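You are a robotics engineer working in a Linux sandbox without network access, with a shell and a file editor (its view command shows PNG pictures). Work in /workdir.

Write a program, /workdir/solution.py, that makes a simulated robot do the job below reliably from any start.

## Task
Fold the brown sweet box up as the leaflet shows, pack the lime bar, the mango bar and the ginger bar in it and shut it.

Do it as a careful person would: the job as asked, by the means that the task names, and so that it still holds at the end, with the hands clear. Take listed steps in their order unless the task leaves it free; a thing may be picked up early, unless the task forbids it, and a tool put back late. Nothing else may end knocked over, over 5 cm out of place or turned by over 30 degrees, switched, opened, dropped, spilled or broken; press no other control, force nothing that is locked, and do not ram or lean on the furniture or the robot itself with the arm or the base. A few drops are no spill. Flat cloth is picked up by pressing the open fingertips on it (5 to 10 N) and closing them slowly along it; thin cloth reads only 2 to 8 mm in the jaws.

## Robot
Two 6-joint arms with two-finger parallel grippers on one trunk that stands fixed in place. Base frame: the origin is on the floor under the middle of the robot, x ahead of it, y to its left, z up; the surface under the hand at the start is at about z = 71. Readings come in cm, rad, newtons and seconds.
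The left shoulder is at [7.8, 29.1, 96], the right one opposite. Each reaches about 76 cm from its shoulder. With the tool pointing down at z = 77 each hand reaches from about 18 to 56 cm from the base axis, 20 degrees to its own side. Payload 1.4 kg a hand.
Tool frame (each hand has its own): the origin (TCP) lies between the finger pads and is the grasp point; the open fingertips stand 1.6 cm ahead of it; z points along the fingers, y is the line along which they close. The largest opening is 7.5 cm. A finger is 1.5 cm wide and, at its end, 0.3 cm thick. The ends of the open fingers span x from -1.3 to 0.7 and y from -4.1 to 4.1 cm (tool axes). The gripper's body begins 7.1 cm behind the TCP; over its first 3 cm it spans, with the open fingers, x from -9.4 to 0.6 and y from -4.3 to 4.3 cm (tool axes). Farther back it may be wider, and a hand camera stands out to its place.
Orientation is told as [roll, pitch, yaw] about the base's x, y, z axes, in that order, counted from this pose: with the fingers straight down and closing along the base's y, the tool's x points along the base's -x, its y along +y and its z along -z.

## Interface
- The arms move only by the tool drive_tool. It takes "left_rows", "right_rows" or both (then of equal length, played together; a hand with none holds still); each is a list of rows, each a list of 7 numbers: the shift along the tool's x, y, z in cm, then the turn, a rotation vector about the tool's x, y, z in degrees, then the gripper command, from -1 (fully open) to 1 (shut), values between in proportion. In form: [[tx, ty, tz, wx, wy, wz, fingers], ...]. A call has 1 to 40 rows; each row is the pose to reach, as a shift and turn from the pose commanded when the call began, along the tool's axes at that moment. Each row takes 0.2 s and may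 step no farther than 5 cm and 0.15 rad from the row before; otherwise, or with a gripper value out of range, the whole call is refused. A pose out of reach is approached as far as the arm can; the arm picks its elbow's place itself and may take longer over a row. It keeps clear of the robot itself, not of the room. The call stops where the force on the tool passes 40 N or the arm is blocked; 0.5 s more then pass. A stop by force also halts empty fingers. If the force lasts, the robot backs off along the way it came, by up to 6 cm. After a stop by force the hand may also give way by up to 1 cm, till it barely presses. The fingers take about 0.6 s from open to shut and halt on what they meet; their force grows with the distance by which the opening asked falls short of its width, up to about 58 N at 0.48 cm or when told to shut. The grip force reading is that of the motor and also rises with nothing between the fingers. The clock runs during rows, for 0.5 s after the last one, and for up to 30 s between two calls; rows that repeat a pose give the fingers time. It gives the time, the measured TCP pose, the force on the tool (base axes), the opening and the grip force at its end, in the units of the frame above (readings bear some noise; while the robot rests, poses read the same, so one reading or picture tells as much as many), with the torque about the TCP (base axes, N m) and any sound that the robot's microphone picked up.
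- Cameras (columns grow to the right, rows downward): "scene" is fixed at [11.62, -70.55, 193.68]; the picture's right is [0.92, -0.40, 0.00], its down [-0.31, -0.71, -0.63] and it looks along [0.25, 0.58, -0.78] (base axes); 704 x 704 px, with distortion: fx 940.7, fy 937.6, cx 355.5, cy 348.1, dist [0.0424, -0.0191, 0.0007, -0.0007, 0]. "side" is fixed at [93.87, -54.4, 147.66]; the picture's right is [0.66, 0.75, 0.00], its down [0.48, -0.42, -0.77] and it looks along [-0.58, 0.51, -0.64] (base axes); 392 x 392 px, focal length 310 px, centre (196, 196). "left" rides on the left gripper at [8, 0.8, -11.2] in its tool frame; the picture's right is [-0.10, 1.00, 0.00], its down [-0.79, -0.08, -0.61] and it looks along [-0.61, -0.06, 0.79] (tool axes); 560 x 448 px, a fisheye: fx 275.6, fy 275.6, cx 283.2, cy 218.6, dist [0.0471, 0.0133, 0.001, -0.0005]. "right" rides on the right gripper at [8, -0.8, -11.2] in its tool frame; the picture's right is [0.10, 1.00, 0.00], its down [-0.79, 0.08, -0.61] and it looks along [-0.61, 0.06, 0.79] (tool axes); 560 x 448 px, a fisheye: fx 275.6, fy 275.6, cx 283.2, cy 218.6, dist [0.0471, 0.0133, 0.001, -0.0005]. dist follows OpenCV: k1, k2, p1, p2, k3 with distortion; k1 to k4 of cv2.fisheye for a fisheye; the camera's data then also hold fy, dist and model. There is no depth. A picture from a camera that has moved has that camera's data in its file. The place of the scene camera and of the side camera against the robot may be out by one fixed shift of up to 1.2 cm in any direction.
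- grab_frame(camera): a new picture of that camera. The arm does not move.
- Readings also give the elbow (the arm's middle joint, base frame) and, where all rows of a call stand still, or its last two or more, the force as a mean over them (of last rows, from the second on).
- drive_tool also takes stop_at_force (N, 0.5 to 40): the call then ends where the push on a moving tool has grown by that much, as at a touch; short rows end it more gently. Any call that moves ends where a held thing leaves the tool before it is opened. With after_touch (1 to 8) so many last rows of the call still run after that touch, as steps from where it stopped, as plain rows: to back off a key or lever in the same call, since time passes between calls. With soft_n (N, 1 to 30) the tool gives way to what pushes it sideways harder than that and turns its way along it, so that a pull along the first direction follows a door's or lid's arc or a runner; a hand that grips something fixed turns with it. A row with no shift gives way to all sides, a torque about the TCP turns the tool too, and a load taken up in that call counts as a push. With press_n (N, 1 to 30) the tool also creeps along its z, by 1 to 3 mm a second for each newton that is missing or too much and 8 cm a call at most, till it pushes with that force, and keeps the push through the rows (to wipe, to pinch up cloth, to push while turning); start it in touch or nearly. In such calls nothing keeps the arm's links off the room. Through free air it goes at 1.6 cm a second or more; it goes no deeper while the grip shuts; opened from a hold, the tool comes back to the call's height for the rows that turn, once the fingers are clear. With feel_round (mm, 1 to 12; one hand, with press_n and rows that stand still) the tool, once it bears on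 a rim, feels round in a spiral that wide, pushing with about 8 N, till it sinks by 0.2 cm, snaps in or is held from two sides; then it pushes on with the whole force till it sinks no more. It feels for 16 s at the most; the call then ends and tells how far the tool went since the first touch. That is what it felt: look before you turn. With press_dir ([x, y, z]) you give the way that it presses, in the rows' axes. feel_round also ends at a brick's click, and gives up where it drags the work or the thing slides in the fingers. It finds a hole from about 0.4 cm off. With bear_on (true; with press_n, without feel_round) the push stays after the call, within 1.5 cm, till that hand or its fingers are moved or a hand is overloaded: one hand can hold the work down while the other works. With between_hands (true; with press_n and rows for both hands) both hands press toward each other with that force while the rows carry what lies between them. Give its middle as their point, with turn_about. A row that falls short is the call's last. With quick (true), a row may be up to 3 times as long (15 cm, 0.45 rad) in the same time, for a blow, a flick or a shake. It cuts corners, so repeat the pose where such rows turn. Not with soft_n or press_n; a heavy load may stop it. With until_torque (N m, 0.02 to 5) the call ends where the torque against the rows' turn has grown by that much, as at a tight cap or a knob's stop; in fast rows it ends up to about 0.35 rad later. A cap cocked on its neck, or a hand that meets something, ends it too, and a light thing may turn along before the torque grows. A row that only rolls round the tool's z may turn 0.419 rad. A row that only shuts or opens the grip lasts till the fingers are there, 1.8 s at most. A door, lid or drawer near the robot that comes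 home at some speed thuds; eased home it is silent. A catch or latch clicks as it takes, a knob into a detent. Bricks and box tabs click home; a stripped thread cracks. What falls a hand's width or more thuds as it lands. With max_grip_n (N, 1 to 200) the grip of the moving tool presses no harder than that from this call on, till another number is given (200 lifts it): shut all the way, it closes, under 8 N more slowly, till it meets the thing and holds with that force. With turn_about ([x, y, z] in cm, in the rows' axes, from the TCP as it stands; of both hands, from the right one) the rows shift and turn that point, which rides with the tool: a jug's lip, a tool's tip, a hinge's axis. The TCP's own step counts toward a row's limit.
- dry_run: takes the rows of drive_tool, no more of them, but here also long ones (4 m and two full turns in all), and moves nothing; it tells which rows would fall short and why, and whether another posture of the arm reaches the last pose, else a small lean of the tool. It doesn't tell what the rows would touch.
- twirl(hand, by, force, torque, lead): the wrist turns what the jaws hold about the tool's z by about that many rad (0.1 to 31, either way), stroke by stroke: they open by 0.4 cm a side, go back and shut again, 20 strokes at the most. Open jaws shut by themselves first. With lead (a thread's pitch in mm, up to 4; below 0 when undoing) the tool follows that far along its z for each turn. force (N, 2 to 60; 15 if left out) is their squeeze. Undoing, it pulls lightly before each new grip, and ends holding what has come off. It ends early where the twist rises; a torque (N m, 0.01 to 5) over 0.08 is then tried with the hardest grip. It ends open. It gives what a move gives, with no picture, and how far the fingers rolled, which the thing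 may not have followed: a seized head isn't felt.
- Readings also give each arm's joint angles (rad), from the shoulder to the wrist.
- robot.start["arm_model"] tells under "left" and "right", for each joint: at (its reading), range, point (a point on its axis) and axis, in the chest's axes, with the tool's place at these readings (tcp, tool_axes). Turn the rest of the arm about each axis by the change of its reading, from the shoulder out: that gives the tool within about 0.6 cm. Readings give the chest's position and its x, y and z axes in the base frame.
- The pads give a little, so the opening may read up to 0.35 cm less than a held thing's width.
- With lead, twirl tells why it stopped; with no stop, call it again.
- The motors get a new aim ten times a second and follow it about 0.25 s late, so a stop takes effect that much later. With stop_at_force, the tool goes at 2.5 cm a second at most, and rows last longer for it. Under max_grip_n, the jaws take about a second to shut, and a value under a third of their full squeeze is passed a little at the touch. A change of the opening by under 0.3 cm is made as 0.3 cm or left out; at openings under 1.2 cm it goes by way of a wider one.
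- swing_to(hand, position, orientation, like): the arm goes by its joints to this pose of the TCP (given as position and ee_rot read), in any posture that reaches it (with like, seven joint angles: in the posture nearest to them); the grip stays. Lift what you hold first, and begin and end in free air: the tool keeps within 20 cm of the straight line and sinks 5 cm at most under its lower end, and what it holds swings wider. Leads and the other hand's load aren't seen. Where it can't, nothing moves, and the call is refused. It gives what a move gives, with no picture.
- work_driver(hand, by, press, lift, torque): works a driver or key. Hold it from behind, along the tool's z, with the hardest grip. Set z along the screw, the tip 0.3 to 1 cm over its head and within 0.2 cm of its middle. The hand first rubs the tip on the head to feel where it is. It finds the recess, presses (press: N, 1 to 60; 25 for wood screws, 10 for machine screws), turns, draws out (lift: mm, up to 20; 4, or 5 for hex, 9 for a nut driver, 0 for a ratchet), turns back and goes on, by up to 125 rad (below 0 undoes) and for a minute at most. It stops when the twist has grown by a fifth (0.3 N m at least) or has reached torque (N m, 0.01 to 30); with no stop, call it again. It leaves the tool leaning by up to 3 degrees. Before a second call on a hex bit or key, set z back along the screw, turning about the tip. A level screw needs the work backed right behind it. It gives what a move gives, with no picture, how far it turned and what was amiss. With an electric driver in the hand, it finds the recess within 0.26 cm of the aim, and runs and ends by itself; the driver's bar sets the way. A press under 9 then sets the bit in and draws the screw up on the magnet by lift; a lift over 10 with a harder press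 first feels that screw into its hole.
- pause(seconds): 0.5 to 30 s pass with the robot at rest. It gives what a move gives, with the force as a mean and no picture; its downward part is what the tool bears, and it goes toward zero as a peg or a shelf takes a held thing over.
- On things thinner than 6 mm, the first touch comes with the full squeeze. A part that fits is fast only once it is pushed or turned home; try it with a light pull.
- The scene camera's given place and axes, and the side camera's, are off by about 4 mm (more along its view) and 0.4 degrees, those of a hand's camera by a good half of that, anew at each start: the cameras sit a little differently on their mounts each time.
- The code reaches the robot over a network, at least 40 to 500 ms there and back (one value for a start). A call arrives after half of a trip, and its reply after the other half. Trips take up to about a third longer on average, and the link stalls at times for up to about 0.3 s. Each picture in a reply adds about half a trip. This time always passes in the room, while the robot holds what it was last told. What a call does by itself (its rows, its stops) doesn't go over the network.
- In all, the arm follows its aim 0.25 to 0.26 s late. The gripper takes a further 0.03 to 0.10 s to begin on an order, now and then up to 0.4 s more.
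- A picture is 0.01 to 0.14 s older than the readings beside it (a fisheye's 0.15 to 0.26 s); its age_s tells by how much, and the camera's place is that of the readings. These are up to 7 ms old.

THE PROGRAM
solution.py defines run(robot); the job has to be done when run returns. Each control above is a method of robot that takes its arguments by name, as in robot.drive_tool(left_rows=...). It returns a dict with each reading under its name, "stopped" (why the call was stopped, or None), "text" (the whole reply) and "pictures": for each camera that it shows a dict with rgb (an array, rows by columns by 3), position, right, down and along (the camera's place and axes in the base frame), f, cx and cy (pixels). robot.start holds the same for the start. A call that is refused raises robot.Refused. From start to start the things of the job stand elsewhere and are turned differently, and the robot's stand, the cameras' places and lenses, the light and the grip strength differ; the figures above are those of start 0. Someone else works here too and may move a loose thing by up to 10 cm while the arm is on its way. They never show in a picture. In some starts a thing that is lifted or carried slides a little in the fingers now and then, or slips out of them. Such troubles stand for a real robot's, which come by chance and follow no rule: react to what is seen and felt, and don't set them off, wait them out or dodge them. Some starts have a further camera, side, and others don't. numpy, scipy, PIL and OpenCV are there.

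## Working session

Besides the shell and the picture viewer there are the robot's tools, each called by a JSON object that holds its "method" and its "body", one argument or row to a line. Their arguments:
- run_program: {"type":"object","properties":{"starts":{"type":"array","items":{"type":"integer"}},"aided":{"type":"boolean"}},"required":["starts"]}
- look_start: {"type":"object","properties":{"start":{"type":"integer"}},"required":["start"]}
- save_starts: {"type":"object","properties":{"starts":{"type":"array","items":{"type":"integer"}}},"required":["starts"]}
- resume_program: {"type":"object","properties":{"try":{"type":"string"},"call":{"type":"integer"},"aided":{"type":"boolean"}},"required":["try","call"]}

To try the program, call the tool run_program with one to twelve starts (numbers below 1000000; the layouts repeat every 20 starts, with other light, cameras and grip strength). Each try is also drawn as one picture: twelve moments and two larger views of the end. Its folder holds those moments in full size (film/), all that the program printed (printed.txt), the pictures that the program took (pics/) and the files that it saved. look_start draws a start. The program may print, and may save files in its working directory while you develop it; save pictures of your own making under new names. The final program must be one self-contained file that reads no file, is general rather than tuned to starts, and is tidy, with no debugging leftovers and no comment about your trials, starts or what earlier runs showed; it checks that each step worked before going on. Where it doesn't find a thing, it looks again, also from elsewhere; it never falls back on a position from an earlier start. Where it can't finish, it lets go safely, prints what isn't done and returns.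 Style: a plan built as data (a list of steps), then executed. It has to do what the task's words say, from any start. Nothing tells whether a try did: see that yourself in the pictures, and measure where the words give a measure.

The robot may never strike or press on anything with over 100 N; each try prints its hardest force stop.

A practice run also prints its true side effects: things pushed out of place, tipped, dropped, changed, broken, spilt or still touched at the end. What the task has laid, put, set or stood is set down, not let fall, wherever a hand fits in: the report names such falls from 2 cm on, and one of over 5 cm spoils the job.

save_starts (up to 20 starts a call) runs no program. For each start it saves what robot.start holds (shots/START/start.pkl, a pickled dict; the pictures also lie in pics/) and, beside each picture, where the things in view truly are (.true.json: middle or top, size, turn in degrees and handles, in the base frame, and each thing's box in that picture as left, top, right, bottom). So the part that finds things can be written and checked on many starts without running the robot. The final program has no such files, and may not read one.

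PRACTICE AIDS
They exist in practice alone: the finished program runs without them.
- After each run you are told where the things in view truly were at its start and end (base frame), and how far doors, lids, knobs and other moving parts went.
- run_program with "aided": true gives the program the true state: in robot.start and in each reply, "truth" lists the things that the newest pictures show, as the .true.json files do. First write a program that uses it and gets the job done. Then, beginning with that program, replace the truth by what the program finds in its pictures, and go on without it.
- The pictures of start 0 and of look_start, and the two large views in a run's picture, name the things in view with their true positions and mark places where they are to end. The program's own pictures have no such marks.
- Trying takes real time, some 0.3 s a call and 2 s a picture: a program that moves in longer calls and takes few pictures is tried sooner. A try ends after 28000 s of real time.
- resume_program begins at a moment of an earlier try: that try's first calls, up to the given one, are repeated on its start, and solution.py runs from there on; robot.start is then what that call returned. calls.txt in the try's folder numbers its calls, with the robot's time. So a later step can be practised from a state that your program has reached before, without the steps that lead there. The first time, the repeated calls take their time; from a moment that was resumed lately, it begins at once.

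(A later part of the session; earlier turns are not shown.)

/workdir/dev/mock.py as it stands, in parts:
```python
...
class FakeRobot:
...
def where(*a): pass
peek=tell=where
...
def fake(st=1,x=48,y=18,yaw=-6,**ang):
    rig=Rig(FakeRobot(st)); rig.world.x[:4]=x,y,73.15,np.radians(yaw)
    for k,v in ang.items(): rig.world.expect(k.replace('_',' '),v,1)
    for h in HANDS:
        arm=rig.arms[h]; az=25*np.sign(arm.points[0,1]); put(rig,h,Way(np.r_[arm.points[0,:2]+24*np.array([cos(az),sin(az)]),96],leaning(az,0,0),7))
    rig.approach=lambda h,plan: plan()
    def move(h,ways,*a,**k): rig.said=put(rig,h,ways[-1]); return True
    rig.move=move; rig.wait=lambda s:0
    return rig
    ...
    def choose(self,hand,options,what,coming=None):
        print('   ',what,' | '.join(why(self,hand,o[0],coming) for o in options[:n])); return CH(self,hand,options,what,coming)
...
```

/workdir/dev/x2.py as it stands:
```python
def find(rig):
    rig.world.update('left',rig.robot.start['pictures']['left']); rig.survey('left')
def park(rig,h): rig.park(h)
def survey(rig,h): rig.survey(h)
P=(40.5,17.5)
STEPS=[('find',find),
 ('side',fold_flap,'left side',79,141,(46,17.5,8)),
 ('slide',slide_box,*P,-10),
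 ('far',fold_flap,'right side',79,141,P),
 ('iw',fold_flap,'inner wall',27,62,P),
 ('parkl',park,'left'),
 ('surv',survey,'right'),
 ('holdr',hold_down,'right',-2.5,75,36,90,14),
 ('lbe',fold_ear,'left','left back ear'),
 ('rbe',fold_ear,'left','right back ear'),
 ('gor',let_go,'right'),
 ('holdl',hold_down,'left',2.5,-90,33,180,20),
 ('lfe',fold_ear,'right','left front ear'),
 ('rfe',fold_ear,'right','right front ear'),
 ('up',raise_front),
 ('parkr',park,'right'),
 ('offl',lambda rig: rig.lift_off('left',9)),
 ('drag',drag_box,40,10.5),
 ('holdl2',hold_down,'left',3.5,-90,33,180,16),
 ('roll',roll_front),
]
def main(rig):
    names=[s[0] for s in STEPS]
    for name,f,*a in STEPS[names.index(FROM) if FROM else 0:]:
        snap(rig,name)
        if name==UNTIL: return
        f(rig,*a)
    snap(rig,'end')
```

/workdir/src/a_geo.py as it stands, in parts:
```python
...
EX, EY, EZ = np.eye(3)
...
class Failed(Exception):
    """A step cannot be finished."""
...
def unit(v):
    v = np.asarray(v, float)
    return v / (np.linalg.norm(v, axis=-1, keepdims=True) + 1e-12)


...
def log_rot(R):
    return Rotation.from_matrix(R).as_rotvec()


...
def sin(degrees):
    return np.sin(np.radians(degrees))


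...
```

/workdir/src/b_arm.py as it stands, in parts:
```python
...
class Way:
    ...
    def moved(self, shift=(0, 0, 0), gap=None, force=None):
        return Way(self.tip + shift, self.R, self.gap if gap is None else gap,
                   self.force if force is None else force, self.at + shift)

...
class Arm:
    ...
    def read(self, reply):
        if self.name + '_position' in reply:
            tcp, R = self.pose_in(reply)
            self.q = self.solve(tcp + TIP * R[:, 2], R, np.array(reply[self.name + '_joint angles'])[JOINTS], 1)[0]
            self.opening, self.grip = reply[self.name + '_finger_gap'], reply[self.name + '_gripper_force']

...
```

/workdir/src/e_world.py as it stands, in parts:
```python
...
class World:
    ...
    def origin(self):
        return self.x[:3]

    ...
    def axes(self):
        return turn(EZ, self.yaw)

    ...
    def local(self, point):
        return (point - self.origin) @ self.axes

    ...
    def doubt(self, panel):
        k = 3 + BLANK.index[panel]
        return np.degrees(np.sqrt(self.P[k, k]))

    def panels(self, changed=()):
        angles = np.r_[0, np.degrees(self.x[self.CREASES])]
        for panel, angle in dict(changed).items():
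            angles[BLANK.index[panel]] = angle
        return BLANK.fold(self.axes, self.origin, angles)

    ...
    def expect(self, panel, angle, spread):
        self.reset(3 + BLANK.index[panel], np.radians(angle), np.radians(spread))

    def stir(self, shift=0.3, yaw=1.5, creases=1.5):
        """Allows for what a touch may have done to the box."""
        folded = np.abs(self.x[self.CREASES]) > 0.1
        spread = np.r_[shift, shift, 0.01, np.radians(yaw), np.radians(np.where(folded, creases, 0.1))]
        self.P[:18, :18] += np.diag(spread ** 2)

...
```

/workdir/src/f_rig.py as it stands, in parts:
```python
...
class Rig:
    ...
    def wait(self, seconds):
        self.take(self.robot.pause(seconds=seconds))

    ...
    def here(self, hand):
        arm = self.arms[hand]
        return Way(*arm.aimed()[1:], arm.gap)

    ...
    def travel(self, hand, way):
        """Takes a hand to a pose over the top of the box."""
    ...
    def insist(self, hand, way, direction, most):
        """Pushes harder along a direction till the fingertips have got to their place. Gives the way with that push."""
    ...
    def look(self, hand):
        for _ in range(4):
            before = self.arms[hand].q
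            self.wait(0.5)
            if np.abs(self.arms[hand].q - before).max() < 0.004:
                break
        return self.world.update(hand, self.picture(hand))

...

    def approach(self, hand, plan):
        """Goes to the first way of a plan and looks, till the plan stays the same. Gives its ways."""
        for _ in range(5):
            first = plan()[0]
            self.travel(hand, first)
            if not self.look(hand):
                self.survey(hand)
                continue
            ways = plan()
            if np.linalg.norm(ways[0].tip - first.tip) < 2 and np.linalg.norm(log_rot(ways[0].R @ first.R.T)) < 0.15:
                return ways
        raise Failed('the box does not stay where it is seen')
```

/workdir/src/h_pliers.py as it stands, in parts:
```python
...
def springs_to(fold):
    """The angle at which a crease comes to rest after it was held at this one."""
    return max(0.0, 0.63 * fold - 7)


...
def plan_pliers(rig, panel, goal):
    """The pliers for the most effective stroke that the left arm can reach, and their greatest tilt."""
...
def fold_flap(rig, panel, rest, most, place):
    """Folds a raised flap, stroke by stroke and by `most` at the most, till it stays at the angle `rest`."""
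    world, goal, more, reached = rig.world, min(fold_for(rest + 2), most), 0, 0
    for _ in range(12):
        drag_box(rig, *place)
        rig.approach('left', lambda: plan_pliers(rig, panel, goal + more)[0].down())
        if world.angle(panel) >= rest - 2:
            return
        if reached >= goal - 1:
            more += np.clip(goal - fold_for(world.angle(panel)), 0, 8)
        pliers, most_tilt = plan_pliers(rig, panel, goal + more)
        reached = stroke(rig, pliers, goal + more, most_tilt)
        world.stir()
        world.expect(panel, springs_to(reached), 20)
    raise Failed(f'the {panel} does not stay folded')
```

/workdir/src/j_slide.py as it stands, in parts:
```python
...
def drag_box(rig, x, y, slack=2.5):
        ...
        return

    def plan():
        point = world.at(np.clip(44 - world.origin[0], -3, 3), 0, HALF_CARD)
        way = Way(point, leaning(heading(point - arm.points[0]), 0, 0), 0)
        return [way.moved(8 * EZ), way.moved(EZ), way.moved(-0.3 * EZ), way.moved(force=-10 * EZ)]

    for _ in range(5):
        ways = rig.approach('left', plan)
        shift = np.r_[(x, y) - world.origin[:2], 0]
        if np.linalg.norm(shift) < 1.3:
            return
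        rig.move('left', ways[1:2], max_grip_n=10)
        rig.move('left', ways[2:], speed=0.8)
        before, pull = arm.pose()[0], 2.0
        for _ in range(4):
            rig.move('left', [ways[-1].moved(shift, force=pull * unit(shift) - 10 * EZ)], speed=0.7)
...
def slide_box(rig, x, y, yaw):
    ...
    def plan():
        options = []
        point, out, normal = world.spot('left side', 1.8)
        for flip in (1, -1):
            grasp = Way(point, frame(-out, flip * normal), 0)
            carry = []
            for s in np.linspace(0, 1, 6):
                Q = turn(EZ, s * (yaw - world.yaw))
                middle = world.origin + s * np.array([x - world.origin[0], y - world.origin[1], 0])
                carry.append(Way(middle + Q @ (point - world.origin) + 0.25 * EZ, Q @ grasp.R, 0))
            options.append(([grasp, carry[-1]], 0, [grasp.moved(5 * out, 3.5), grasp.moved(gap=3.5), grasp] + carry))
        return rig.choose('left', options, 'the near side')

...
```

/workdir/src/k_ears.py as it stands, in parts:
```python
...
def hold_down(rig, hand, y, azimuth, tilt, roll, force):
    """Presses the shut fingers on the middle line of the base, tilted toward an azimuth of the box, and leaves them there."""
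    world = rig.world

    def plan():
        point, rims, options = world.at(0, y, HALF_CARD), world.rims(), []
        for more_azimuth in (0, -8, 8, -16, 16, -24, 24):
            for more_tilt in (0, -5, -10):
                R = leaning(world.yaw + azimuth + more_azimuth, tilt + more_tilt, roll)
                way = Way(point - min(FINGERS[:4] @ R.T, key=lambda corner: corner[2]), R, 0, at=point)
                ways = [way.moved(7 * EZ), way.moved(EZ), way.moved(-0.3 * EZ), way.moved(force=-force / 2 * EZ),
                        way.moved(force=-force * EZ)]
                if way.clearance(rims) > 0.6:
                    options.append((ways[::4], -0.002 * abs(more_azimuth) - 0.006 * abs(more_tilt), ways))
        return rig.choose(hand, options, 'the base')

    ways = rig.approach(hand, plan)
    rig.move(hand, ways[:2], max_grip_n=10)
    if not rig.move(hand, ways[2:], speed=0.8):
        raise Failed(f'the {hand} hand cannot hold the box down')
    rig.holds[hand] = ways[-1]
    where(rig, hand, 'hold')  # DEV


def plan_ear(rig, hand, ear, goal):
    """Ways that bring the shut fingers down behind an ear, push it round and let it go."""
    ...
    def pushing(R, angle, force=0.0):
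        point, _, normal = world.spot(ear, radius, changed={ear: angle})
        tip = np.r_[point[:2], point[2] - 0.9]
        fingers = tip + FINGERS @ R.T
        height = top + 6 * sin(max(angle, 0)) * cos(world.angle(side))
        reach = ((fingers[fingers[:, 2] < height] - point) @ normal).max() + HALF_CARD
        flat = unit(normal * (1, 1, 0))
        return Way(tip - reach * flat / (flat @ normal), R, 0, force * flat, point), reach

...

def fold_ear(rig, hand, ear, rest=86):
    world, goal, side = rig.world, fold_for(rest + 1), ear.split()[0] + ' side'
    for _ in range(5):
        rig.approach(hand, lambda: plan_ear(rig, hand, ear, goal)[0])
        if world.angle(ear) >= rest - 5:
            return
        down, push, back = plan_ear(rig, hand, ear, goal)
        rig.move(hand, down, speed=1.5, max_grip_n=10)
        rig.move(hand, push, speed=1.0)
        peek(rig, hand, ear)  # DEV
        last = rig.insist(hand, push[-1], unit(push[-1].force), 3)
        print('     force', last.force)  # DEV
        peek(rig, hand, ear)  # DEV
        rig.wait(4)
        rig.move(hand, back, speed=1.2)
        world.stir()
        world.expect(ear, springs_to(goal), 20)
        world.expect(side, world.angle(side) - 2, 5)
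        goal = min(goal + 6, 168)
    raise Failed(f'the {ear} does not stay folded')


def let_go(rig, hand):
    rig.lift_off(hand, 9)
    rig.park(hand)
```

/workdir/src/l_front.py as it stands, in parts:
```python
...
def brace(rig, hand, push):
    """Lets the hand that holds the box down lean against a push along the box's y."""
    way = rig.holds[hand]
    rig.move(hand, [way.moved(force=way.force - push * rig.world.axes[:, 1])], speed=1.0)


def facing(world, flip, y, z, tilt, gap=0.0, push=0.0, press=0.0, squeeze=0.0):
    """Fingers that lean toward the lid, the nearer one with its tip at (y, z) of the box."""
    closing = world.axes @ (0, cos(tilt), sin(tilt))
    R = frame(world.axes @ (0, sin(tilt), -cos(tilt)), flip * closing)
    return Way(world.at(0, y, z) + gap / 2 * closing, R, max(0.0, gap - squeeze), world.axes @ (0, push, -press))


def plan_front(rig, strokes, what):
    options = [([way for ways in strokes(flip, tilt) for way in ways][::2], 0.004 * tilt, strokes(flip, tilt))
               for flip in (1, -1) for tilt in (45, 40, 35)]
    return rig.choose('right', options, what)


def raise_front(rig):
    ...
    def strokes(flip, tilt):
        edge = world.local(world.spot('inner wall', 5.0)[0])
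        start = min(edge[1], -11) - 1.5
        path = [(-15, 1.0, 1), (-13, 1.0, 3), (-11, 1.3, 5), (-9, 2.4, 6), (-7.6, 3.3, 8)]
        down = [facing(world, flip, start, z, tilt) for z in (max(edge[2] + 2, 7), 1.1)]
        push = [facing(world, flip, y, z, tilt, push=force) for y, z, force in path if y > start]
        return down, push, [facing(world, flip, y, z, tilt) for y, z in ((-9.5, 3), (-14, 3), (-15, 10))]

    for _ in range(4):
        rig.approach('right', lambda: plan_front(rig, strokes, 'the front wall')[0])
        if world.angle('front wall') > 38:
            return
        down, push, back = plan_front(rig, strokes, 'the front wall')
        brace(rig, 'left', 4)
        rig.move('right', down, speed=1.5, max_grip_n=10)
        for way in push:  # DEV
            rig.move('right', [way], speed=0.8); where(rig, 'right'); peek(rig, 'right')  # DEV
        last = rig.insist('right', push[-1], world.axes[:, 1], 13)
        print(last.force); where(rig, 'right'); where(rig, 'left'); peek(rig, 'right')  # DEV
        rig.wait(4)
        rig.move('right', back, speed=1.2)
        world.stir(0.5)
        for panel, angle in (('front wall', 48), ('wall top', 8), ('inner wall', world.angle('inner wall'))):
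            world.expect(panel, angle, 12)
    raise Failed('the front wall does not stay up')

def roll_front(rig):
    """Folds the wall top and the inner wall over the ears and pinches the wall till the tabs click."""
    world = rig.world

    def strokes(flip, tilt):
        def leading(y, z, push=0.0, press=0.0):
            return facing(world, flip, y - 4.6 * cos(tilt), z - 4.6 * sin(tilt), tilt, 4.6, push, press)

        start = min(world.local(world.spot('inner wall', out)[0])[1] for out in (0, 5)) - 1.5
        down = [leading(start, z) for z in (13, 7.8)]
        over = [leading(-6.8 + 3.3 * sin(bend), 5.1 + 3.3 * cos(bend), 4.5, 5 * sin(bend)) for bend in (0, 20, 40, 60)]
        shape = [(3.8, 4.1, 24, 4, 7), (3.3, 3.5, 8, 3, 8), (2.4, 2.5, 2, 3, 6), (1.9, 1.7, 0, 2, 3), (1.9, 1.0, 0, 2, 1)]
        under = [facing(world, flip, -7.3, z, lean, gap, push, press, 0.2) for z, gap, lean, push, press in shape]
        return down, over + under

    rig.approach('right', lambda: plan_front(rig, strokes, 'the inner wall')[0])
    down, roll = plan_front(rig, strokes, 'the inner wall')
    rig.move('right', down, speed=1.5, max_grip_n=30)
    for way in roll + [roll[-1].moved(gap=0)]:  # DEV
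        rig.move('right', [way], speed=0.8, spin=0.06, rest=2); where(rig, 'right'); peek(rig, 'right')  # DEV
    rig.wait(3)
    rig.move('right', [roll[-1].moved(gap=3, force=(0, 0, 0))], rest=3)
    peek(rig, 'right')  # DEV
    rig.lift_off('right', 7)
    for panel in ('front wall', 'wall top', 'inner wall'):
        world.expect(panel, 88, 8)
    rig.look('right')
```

```bash
cd /workdir
python3 - <<'E'
p='/workdir/src/f_rig.py'; s=open(p).read()
a=s.index("    def approach(")
s=s[:a]+'''    def approach(self, hand, plan, done=lambda: False):
        """Goes to the first way of a plan and looks, till the plan stays the same. Gives it, or None if the job is done."""
        ways = plan()
        for _ in range(5):
            first = ways[0][0]
            self.travel(hand, first)
            if not self.look(hand):
                self.survey(hand)
                first = self.here(hand)
            if done():
                return None
            ways = plan()
            if np.linalg.norm(ways[0][0].tip - first.tip) < 2 and np.linalg.norm(log_rot(ways[0][0].R @ first.R.T)) < 0.15:
                return ways
        raise Failed('the box does not stay where it is seen')

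    def achieve(self, hand, plan, act, done, what, tries=4):
        """Repeats an action, planned anew from a fresh look each time, till a look shows that it has worked."""
        for _ in range(tries):
            ways = self.approach(hand, plan, done)
            if ways is None:
                return
            act(*ways)
            if self.look(hand) and done():
                return
        raise Failed(what)
'''
open(p,'w').write(s)

p='/workdir/src/e_world.py'; s=open(p).read()
s=s.replace('''    def panels(self, changed=()):''','''    def beyond(self, panel, angle):
        """Whether a crease is known to stand at an angle at least."""
        return self.angle(panel) >= angle and self.doubt(panel) < 6

    def panels(self, changed=()):''')
open(p,'w').write(s)

p='/workdir/src/h_pliers.py'; s=open(p).read()
s=s.replace("""        rig.approach('left', lambda: plan_pliers(rig, panel, goal + more)[0].down())
        if world.angle(panel) >= rest - 2:
            return
""","""        if not rig.approach('left', lambda: [plan_pliers(rig, panel, goal + more)[0].down()], lambda: world.beyond(panel, rest - 2)):
            return
""")
open(p,'w').write(s)

p='/workdir/src/j_slide.py'; s=open(p).read()
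s=s.replace("        return [way.moved(8 * EZ), way.moved(EZ), way.moved(-0.3 * EZ), way.moved(force=-10 * EZ)]","        return [[way.moved(8 * EZ), way.moved(EZ), way.moved(-0.3 * EZ), way.moved(force=-10 * EZ)]]")
s=s.replace("        return rig.choose('left', options, 'the near side')","        return [rig.choose('left', options, 'the near side')]")
s=s.replace("ways = rig.approach('left', plan)","ways, = rig.approach('left', plan)")
open(p,'w').write(s)

p='/workdir/src/k_ears.py'; s=open(p).read()
s=s.replace("        return rig.choose(hand, options, 'the base')","        return [rig.choose(hand, options, 'the base')]").replace("    ways = rig.approach(hand, plan)","    ways, = rig.approach(hand, plan)")
s=s.replace("tip = np.r_[point[:2], point[2] - 0.9]","tip = np.r_[point[:2], world.origin[2] + np.interp(angle, (0, 90, goal), (1.8, 3.3, 1.3))]")
a=s.index("def fold_ear("); b=s.index("def let_go(")
s=s[:a]+'''def fold_ear(rig, hand, ear):
    world, side, goals = rig.world, ear.split()[0] + ' side', [148]

    def act(down, push, back):
        rig.move(hand, down, speed=1.5, max_grip_n=10)
        rig.move(hand, push, speed=1.0)
        last = rig.insist(hand, push[-1], unit(push[-1].force), 3)
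        print('     force', last.force)  # DEV
        peek(rig, hand, ear)  # DEV
        rig.wait(4)
        rig.move(hand, back, speed=1.2)
        world.stir()
        world.expect(ear, springs_to(goals[-1]), 20)
        world.expect(side, world.angle(side) - 1, 4)
        goals.append(goals[-1] + 4)

    rig.achieve(hand, lambda: plan_ear(rig, hand, ear, goals[-1]), act, lambda: world.beyond(ear, 79), f'the {ear} does not stay folded')


'''+s[b:]
open(p,'w').write(s)

p='/workdir/src/l_front.py'; s=open(p).read()
a=s.index("        path = [(-15"); b=s.index("def roll_front")
s=s[:a]+'''        path = [(-15.4, 1.0, 0.5), (-13.8, 2.6, 1.5), (-12, 3.1, 3), (-9.5, 3.1, 4), (-7.6, 3.2, 5)]
        push = [facing(world, flip, y, z, tilt, push=force) for y, z, force in path if y > start + 1]
        down = [facing(world, flip, start, z, tilt) for z in (max(edge[2] + 2, 7), world.local(push[0].tip)[2] + 0.1)]
        return down, push, [facing(world, flip, y, z, tilt) for y, z in ((-9.5, 3), (-14, 3), (-16, 10))]

    def act(down, push, back):
        brace(rig, 'left', 3)
        rig.move('right', down, speed=1.5, max_grip_n=10)
        for way in push:  # DEV
            rig.move('right', [way], speed=0.8); where(rig, 'right'); peek(rig, 'right', 'front wall', 'wall top', 'inner wall')  # DEV
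        last = rig.insist('right', push[-1], world.axes[:, 1], 8)
        print(last.force); where(rig, 'right'); where(rig, 'left'); peek(rig, 'right', 'front wall')  # DEV
        rig.wait(4)
        rig.move('right', back, speed=1.2)
        world.stir(0.5)
        for panel, angle, spread in (('front wall', 46, 12), ('wall top', 3, 4), ('inner wall', world.angle('inner wall') + 3, 8)):
            world.expect(panel, angle, spread)

    rig.achieve('right', lambda: plan_front(rig, strokes, 'the front wall'), act, lambda: world.beyond('front wall', 35),
                'the front wall does not stay up')


'''+s[b:]
s=s.replace("""    rig.approach('right', lambda: plan_front(rig, strokes, 'the inner wall')[0])
    down, roll = plan_front(rig, strokes, 'the inner wall')
""","""    down, roll = rig.approach('right', lambda: plan_front(rig, strokes, 'the inner wall'))
""")
s=s.replace("[(3.8, 4.1, 24, 4, 7), (3.3, 3.5, 8, 3, 8), (2.4, 2.5, 2, 3, 6), (1.9, 1.7, 0, 2, 3), (1.9, 1.0, 0, 2, 1)]","[(3.8, 4.1, 24, 3, 4.5), (3.3, 3.5, 8, 2.5, 5), (2.4, 2.5, 2, 2, 4), (1.9, 1.7, 0, 1.5, 2), (1.9, 1.0, 0, 1.5, 1)]")
s=s.replace("4.5, 5 * sin(bend))","3, 3 * sin(bend))").replace("where(rig, 'right'); peek(rig, 'right')  # DEV","where(rig, 'right'); peek(rig, 'right', 'front wall', 'wall top', 'inner wall')  # DEV")
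open(p,'w').write(s)
E
sed -i 's/rig.approach=lambda h,plan: plan()/rig.approach=lambda h,plan,done=lambda:False: None if done() else plan(); rig.look=lambda h: True/' dev/mock.py
LIMIT=1500 dev/mk.py dev/x2.py 043:up
```

```text
043_start1 414 up
```

{"method": "resume_program", "body": {
  "try": "043_start1",
  "call": 414,
  "aided": true
}}

```text
start 1: the program ran to its end; ended at 833 s after 81 calls; force stops 0; side effects: sweets is still touched; picture: runs/044_start1/film.png
truly, at the start (base frame, cm): brown sweet box middle [48.5, 18.4, 73.1], turned -6.0 degrees; lime bar middle [40.9, -11.4, 74.7], turned -91.0 degrees; brown sweet box inside top [48.5, 18.5, 73.3], turned -6.0 degrees; mango bar middle [48.9, -11.4, 74.7], turned -91.0 degrees; ginger bar middle [56.9, -11.5, 74.7], turned -91.0 degrees; brown sweet box left side middle [38.0, 19.6, 73.1], turned to -0.0 degrees (shut 90.0, open 0.0); brown sweet box left front ear middle [36.9, 9.9, 73.1], turned to -0.0 degrees (shut 90.0, open 0.0); brown sweet box left back ear middle [39.1, 29.0, 73.1], turned to 0.0 degrees (shut 90.0, open 0.0); sweets board middle [48.9, -11.4, 73.4], turned -91.0 degrees; brown sweet box front wall middle [47.4, 8.9, 73.1], turned to -0.0 degrees (shut 90.0, open 0.0); brown sweet box wall top middle [47.1, 6.2, 73.1], turned to -0.0 degrees (shut 90.0, open 0.0); brown sweet box back wall middle [49.5, 27.8, 73.1], turned to -0.0 degrees (shut 90.0, open 0.0); brown sweet box inner wall middle [46.8, 3.6, 73.1], turned to 0.0 degrees (shut 90.0, open 0.0); brown sweet box left lid wing middle [41.2, 38.2, 73.1], turned to 0.0 degrees (shut 90.0, open 0.0); brown sweet box right side middle [58.9, 17.2, 73.1], turned to -0.0 degrees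 (shut 90.0, open 0.0); brown sweet box lid middle [50.6, 36.8, 73.1], turned to 0.0 degrees (shut 90.0, open 0.0)
truly, at the end (base frame, cm): brown sweet box middle [42.8, 18.6, 73.1], turned -9.0 degrees; lime bar middle [40.9, -11.4, 74.7], turned -91.0 degrees; brown sweet box inside top [42.8, 18.7, 73.3], turned -9.0 degrees; mango bar middle [48.9, -11.4, 74.7], turned -91.0 degrees; ginger bar middle [56.9, -11.5, 74.7], turned -91.0 degrees; brown sweet box back wall middle [44.3, 28.0, 73.1], turned to 0.0 degrees (shut 90.0, open 0.0); brown sweet box left back ear middle [38.1, 26.5, 75.9], turned to 84.1 degrees (shut 90.0, open 0.0); brown sweet box right back ear middle [50.3, 24.7, 76.2], turned to 80.9 degrees (shut 90.0, open 0.0); brown sweet box left side middle [34.4, 19.9, 75.5], turned to 81.1 degrees (shut 90.0, open 0.0); brown sweet box right side middle [51.6, 17.2, 75.4], turned to 71.1 degrees (shut 90.0, open 0.0); brown sweet box inner wall middle [40.6, 4.8, 75.0], turned to 54.3 degrees (shut 90.0, open 0.0); brown sweet box left front ear middle [36.2, 12.6, 75.9], turned to 87.4 degrees (shut 90.0, open 0.0); brown sweet box right front ear middle [47.8, 10.9, 76.3], turned to 90.2 degrees (shut 90.0, open 0.0); brown sweet box wall top middle [40.9, 6.5, 73.2], turned to -0.5 degrees (shut 90.0, open 0.0); brown sweet box front wall middle [41.3, 9.1, 73.2], turned to 0.1 degrees (shut 90.0, open 0.0); brown sweet box lid middle [45.7, 36.9, 73.1], turned to -0.0 degrees (shut 90.0, open 0.0)
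truly, parts that move: brown sweet box left side turns from 90 (shut) to 0 (open) degrees: -0 at the start, -0 to 92.2 on the way, 81.1 at the end; brown sweet box left front ear turns from 90 (shut) to 0 (open) degrees: -0 at the start, -0.4 to 150.7 on the way, 87.4 at the end; brown sweet box left back ear turns from 90 (shut) to 0 (open) degrees: 0 at the start, -0.4 to 144.9 on the way, 84.1 at the end; brown sweet box front wall turns from 90 (shut) to 0 (open) degrees: -0 at the start, -0.2 to 9 on the way, 0.1 at the end; brown sweet box wall top turns from 90 (shut) to 0 (open) degrees: -0 at the start, -0.5 to 11 on the way, -0.5 at the end; brown sweet box back wall turns from 90 (shut) to 0 (open) degrees: -0 at the start, -0 to -0 on the way, 0 at the end; brown sweet box inner wall turns from 90 (shut) to 0 (open) degrees: 0 at the start, 0 to 127.7 on the way, 54.3 at the end; brown sweet box left lid wing turns from 90 (shut) to 0 (open) degrees: 0 at the start, 0 to 0.2 on the way, 0.2 at the end
real s 162 cpu 6
```

```bash
cd /workdir; cut -c1-170 runs/044_start1/out.txt
```

```text
resumed up 414 mismatch 0.02
== up @415 t=728.6
  #418 r 0.81/119 box 41.0 18.4 -9 err(-1.8 -0.2 0.1 0 t0) ls 80/81 lfe 83/87 lbe 84/84 rs 73/71 rfe 87/90 rbe 82/81 iw 31/30
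     r tip [  0.23 -15.65   0.98] z [ 0.    0.7  -0.71] dq [-0.4 -0.1 -0.1  0.4  0.2 -0.2] gap 0.0
    #422 true {'iw': 32.1, 'wt': 1.8, 'lfe': 87.4}
     r tip [  0.25 -14.14   2.45] z [-0.    0.7  -0.72] dq [-0.4  0.1 -0.6  1.4  0.3 -0.3] gap 0.0
    #424 true {'iw': 44.0, 'wt': 6.0, 'fw': 6.3, 'lfe': 87.4}
     r tip [  0.24 -13.16   2.56] z [-0.    0.68 -0.73] dq [-1.1 -0.   0.2  2.1  0.4 -0.8] gap 0.0
    #426 true {'iw': 56.3, 'wt': 11.0, 'fw': 9.0, 'lfe': 87.4}
     r tip [ 0.31 -9.11  3.66] z [ 0.    0.72 -0.69] dq [-0.1 -0.1 -0.5 -0.8 -0.6  0.1] gap 0.0
    #428 true {'iw': 127.7, 'fw': 6.6, 'wt': 9.5, 'lfe': 87.4}
     r tip [ 0.37 -5.58  5.18] z [ 0.01  0.76 -0.65] dq [ 0.8 -0.3 -1.3 -3.7 -1.4  0.9] gap 0.0
    #430 true {'lfe': 87.4, 'iw': 63.8}
[0.78 4.94 0.  ]
     r tip [ 0.37 -5.58  5.18] z [ 0.01  0.76 -0.65] dq [ 0.8 -0.3 -1.3 -3.7 -1.4  0.9] gap 0.0
     l tip [0.07 1.72 0.07] z [-0.01 -0.54 -0.84] dq [ 0.3  0.4  0.1 -0.2  0.7  0. ] gap 0.04
    #431 true {'lfe': 87.4, 'iw': 63.8}
  #435 r 0.84/126 box 41.1 18.4 -9 err(-1.7 -0.2 0.1 -0 t0) lfe 82/87 rfe 86/90 wt 5~3/-0 iw 45~3/54
  #438 r 0.78/96 box 41.1 18.4 -9 err(-1.7 -0.2 0.1 -0 t0) lfe 82/87 rfe 86/90 wt 5~3/-0 iw 45~3/54
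     r tip [  0.29 -15.07   1.27] z [ 0.01  0.72 -0.7 ] dq [ 0.   0.  -0.5 -0.5 -0.1  0.2] gap 0.0
    #442 true {'iw': 53.7, 'lfe': 87.4}
     r tip [  0.22 -13.69   2.67] z [ 0.    0.71 -0.7 ] dq [-0.1  0.2 -0.2 -0.5 -0.2  0. ] gap 0.0
    #444 true {'iw': 67.5, 'fw': 3.5, 'lfe': 87.4}
     r tip [  0.47 -11.35   3.86] z [ 0.01  0.73 -0.69] dq [ 0.  -0.2 -0.7 -1.  -0.6  0.3] gap 0.0
    #446 true {'iw': 104.1, 'wt': 5.6, 'fw': 5.3, 'lfe': 87.4}
     r tip [ 0.15 -8.05  4.44] z [ 0.01  0.74 -0.67] dq [ 0.8 -0.3 -1.2 -1.8 -0.8  0.7] gap 0.0
    #448 true {'iw': 64.4, 'lfe': 87.4}
     r tip [ 0.23 -5.54  5.2 ] z [ 0.01  0.76 -0.65] dq [ 1.  -0.6 -0.9 -4.  -1.   1.1] gap 0.0
    #450 true {'lfe': 87.4, 'iw': 64.4}
[0.8  4.94 0.  ]
     r tip [ 0.23 -5.54  5.2 ] z [ 0.01  0.76 -0.65] dq [ 1.  -0.6 -0.9 -4.  -1.   1.1] gap 0.0
     l tip [-0.02  1.76  0.08] z [-0.01 -0.54 -0.84] dq [ 0.3  0.4  0.1 -0.2  0.7  0.1] gap 0.04
    #451 true {'lfe': 87.4, 'iw': 64.4}
  #455 r 0.79/115 box 41.1 18.5 -9 err(-1.7 -0.1 0.1 -0 t0) lfe 83/87 rfe 86/90 wt 3~3/-0 iw 48~3/55
  #458 r 0.76/96 box 41.1 18.5 -9 err(-1.7 -0.1 0.1 -0 t0) lfe 82/87 rfe 86/90 wt 2~3/-0 iw 47~3/55
     r tip [  0.21 -15.19   1.26] z [ 0.01  0.71 -0.7 ] dq [ 0.  -0.2 -0.2 -0.3  0.  -0. ] gap 0.0
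    #462 true {'iw': 54.7, 'lfe': 87.4, 'rfe': 90.2}
     r tip [  0.25 -13.62   2.68] z [ 0.01  0.71 -0.7 ] dq [ 0.1 -0.  -0.1 -0.6  0.4  0.2] gap 0.0
    #464 true {'iw': 70.0, 'wt': 1.6, 'fw': 3.6, 'rfe': 90.2, 'lfe': 87.4}
     r tip [  0.31 -11.44   3.9 ] z [ 0.01  0.72 -0.69] dq [ 0.1 -0.5 -0.3 -0.9 -0.4  0.2] gap 0.0
    #466 true {'iw': 103.7, 'wt': 5.7, 'fw': 5.7, 'rfe': 90.2, 'lfe': 87.4}
     r tip [ 0.13 -8.24  4.4 ] z [ 0.01  0.74 -0.67] dq [ 0.7 -0.5 -0.8 -1.8 -0.8  0.5] gap 0.0
    #468 true {'iw': 65.1, 'rfe': 90.2, 'lfe': 87.4}
     r tip [ 0.33 -5.62  5.12] z [ 0.01  0.76 -0.65] dq [ 0.8 -0.3 -1.2 -3.8 -1.4  0.8] gap 0.0
    #470 true {'rfe': 90.2, 'lfe': 87.4, 'iw': 65.1}
[0.79 4.94 0.  ]
     r tip [ 0.33 -5.62  5.12] z [ 0.01  0.76 -0.65] dq [ 0.8 -0.3 -1.2 -3.8 -1.4  0.8] gap 0.0
     l tip [0.01 1.71 0.08] z [-0.01 -0.54 -0.84] dq [ 0.3  0.4  0.1 -0.2  0.7  0.1] gap 0.04
    #471 true {'rfe': 90.2, 'lfe': 87.4, 'iw': 65.1}
  #475 r 0.83/126 box 41.1 18.4 -9 err(-1.7 -0.2 0.1 -0 t0) lfe 83/87 rfe 86/90 iw 49~3/54
  #478 r 0.75/97 box 41.1 18.4 -9 err(-1.7 -0.2 0.1 -0 t0) lfe 82/87 rfe 86/90 iw 49~3/54
     r tip [  0.32 -15.05   1.34] z [ 0.01  0.71 -0.7 ] dq [ 0.1 -0.1 -0.5 -0.3 -0.   0.2] gap 0.0
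    #482 true {'iw': 53.7, 'rfe': 90.2, 'lfe': 87.4}
     r tip [  0.12 -13.61   2.73] z [ 0.    0.71 -0.7 ] dq [ 0.1  0.  -0.2 -0.4 -0.   0. ] gap 0.0
    #484 true {'iw': 69.9, 'wt': 1.7, 'fw': 4.0, 'lfe': 87.4, 'rfe': 90.2}
     r tip [  0.38 -11.38   3.93] z [ 0.01  0.73 -0.69] dq [ 0.1 -0.5 -0.4 -1.1 -0.4  0.3] gap 0.0
    #486 true {'iw': 104.4, 'wt': 5.7, 'fw': 5.8, 'rfe': 90.2, 'lfe': 87.4}
     r tip [ 0.24 -8.01  4.5 ] z [ 0.01  0.74 -0.67] dq [ 0.8 -0.5 -0.9 -2.3 -0.5  0.6] gap 0.0
    #488 true {'iw': 65.6, 'rfe': 90.2, 'lfe': 87.4}
     r tip [ 0.28 -5.48  5.27] z [ 0.02  0.76 -0.65] dq [ 1.1 -0.6 -1.3 -3.5 -0.9  0.9] gap 0.0
    #490 true {'rfe': 90.2, 'lfe': 87.4, 'iw': 65.5}
[0.79 4.94 0.  ]
     r tip [ 0.28 -5.48  5.27] z [ 0.02  0.76 -0.65] dq [ 1.1 -0.6 -1.3 -3.5 -0.9  0.9] gap 0.0
     l tip [-0.    1.72  0.07] z [-0.01 -0.54 -0.84] dq [ 0.3  0.5 -0.  -0.   0.7  0. ] gap 0.04
    #491 true {'rfe': 90.2, 'lfe': 87.4, 'iw': 65.5}
  #495 r 0.83/97 box 41.1 18.4 -9 err(-1.7 -0.2 0.1 -0 t0) lfe 83/87 lbe 87/84 rfe 86/90 rbe 82~3/81 iw 50~4/54
Traceback (most recent call last):
  File "solution.py", line 1465, in main
    f(rig,*a)
    ~^^^^^^^^
  File "solution.py", line 1311, in raise_front
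    rig.achieve('right', lambda: plan_front(rig, strokes, 'the front wall'), act, lambda: world.beyond('front wall', 35),
    ~~~~~~~~~~~^^^^^^^^^^^^^^^^^^^^^^^^^^^^^^^^^^^^^^^^^^^^^^^^^^^^^^^^^^^^^^^^^^^^^^^^^^^^^^^^^^^^^^^^^^^^^^^^^^^^^^^^^^
  File "solution.py", line 921, in achieve
    raise Failed(what)
<run_path>.Failed: the front wall does not stay up
```

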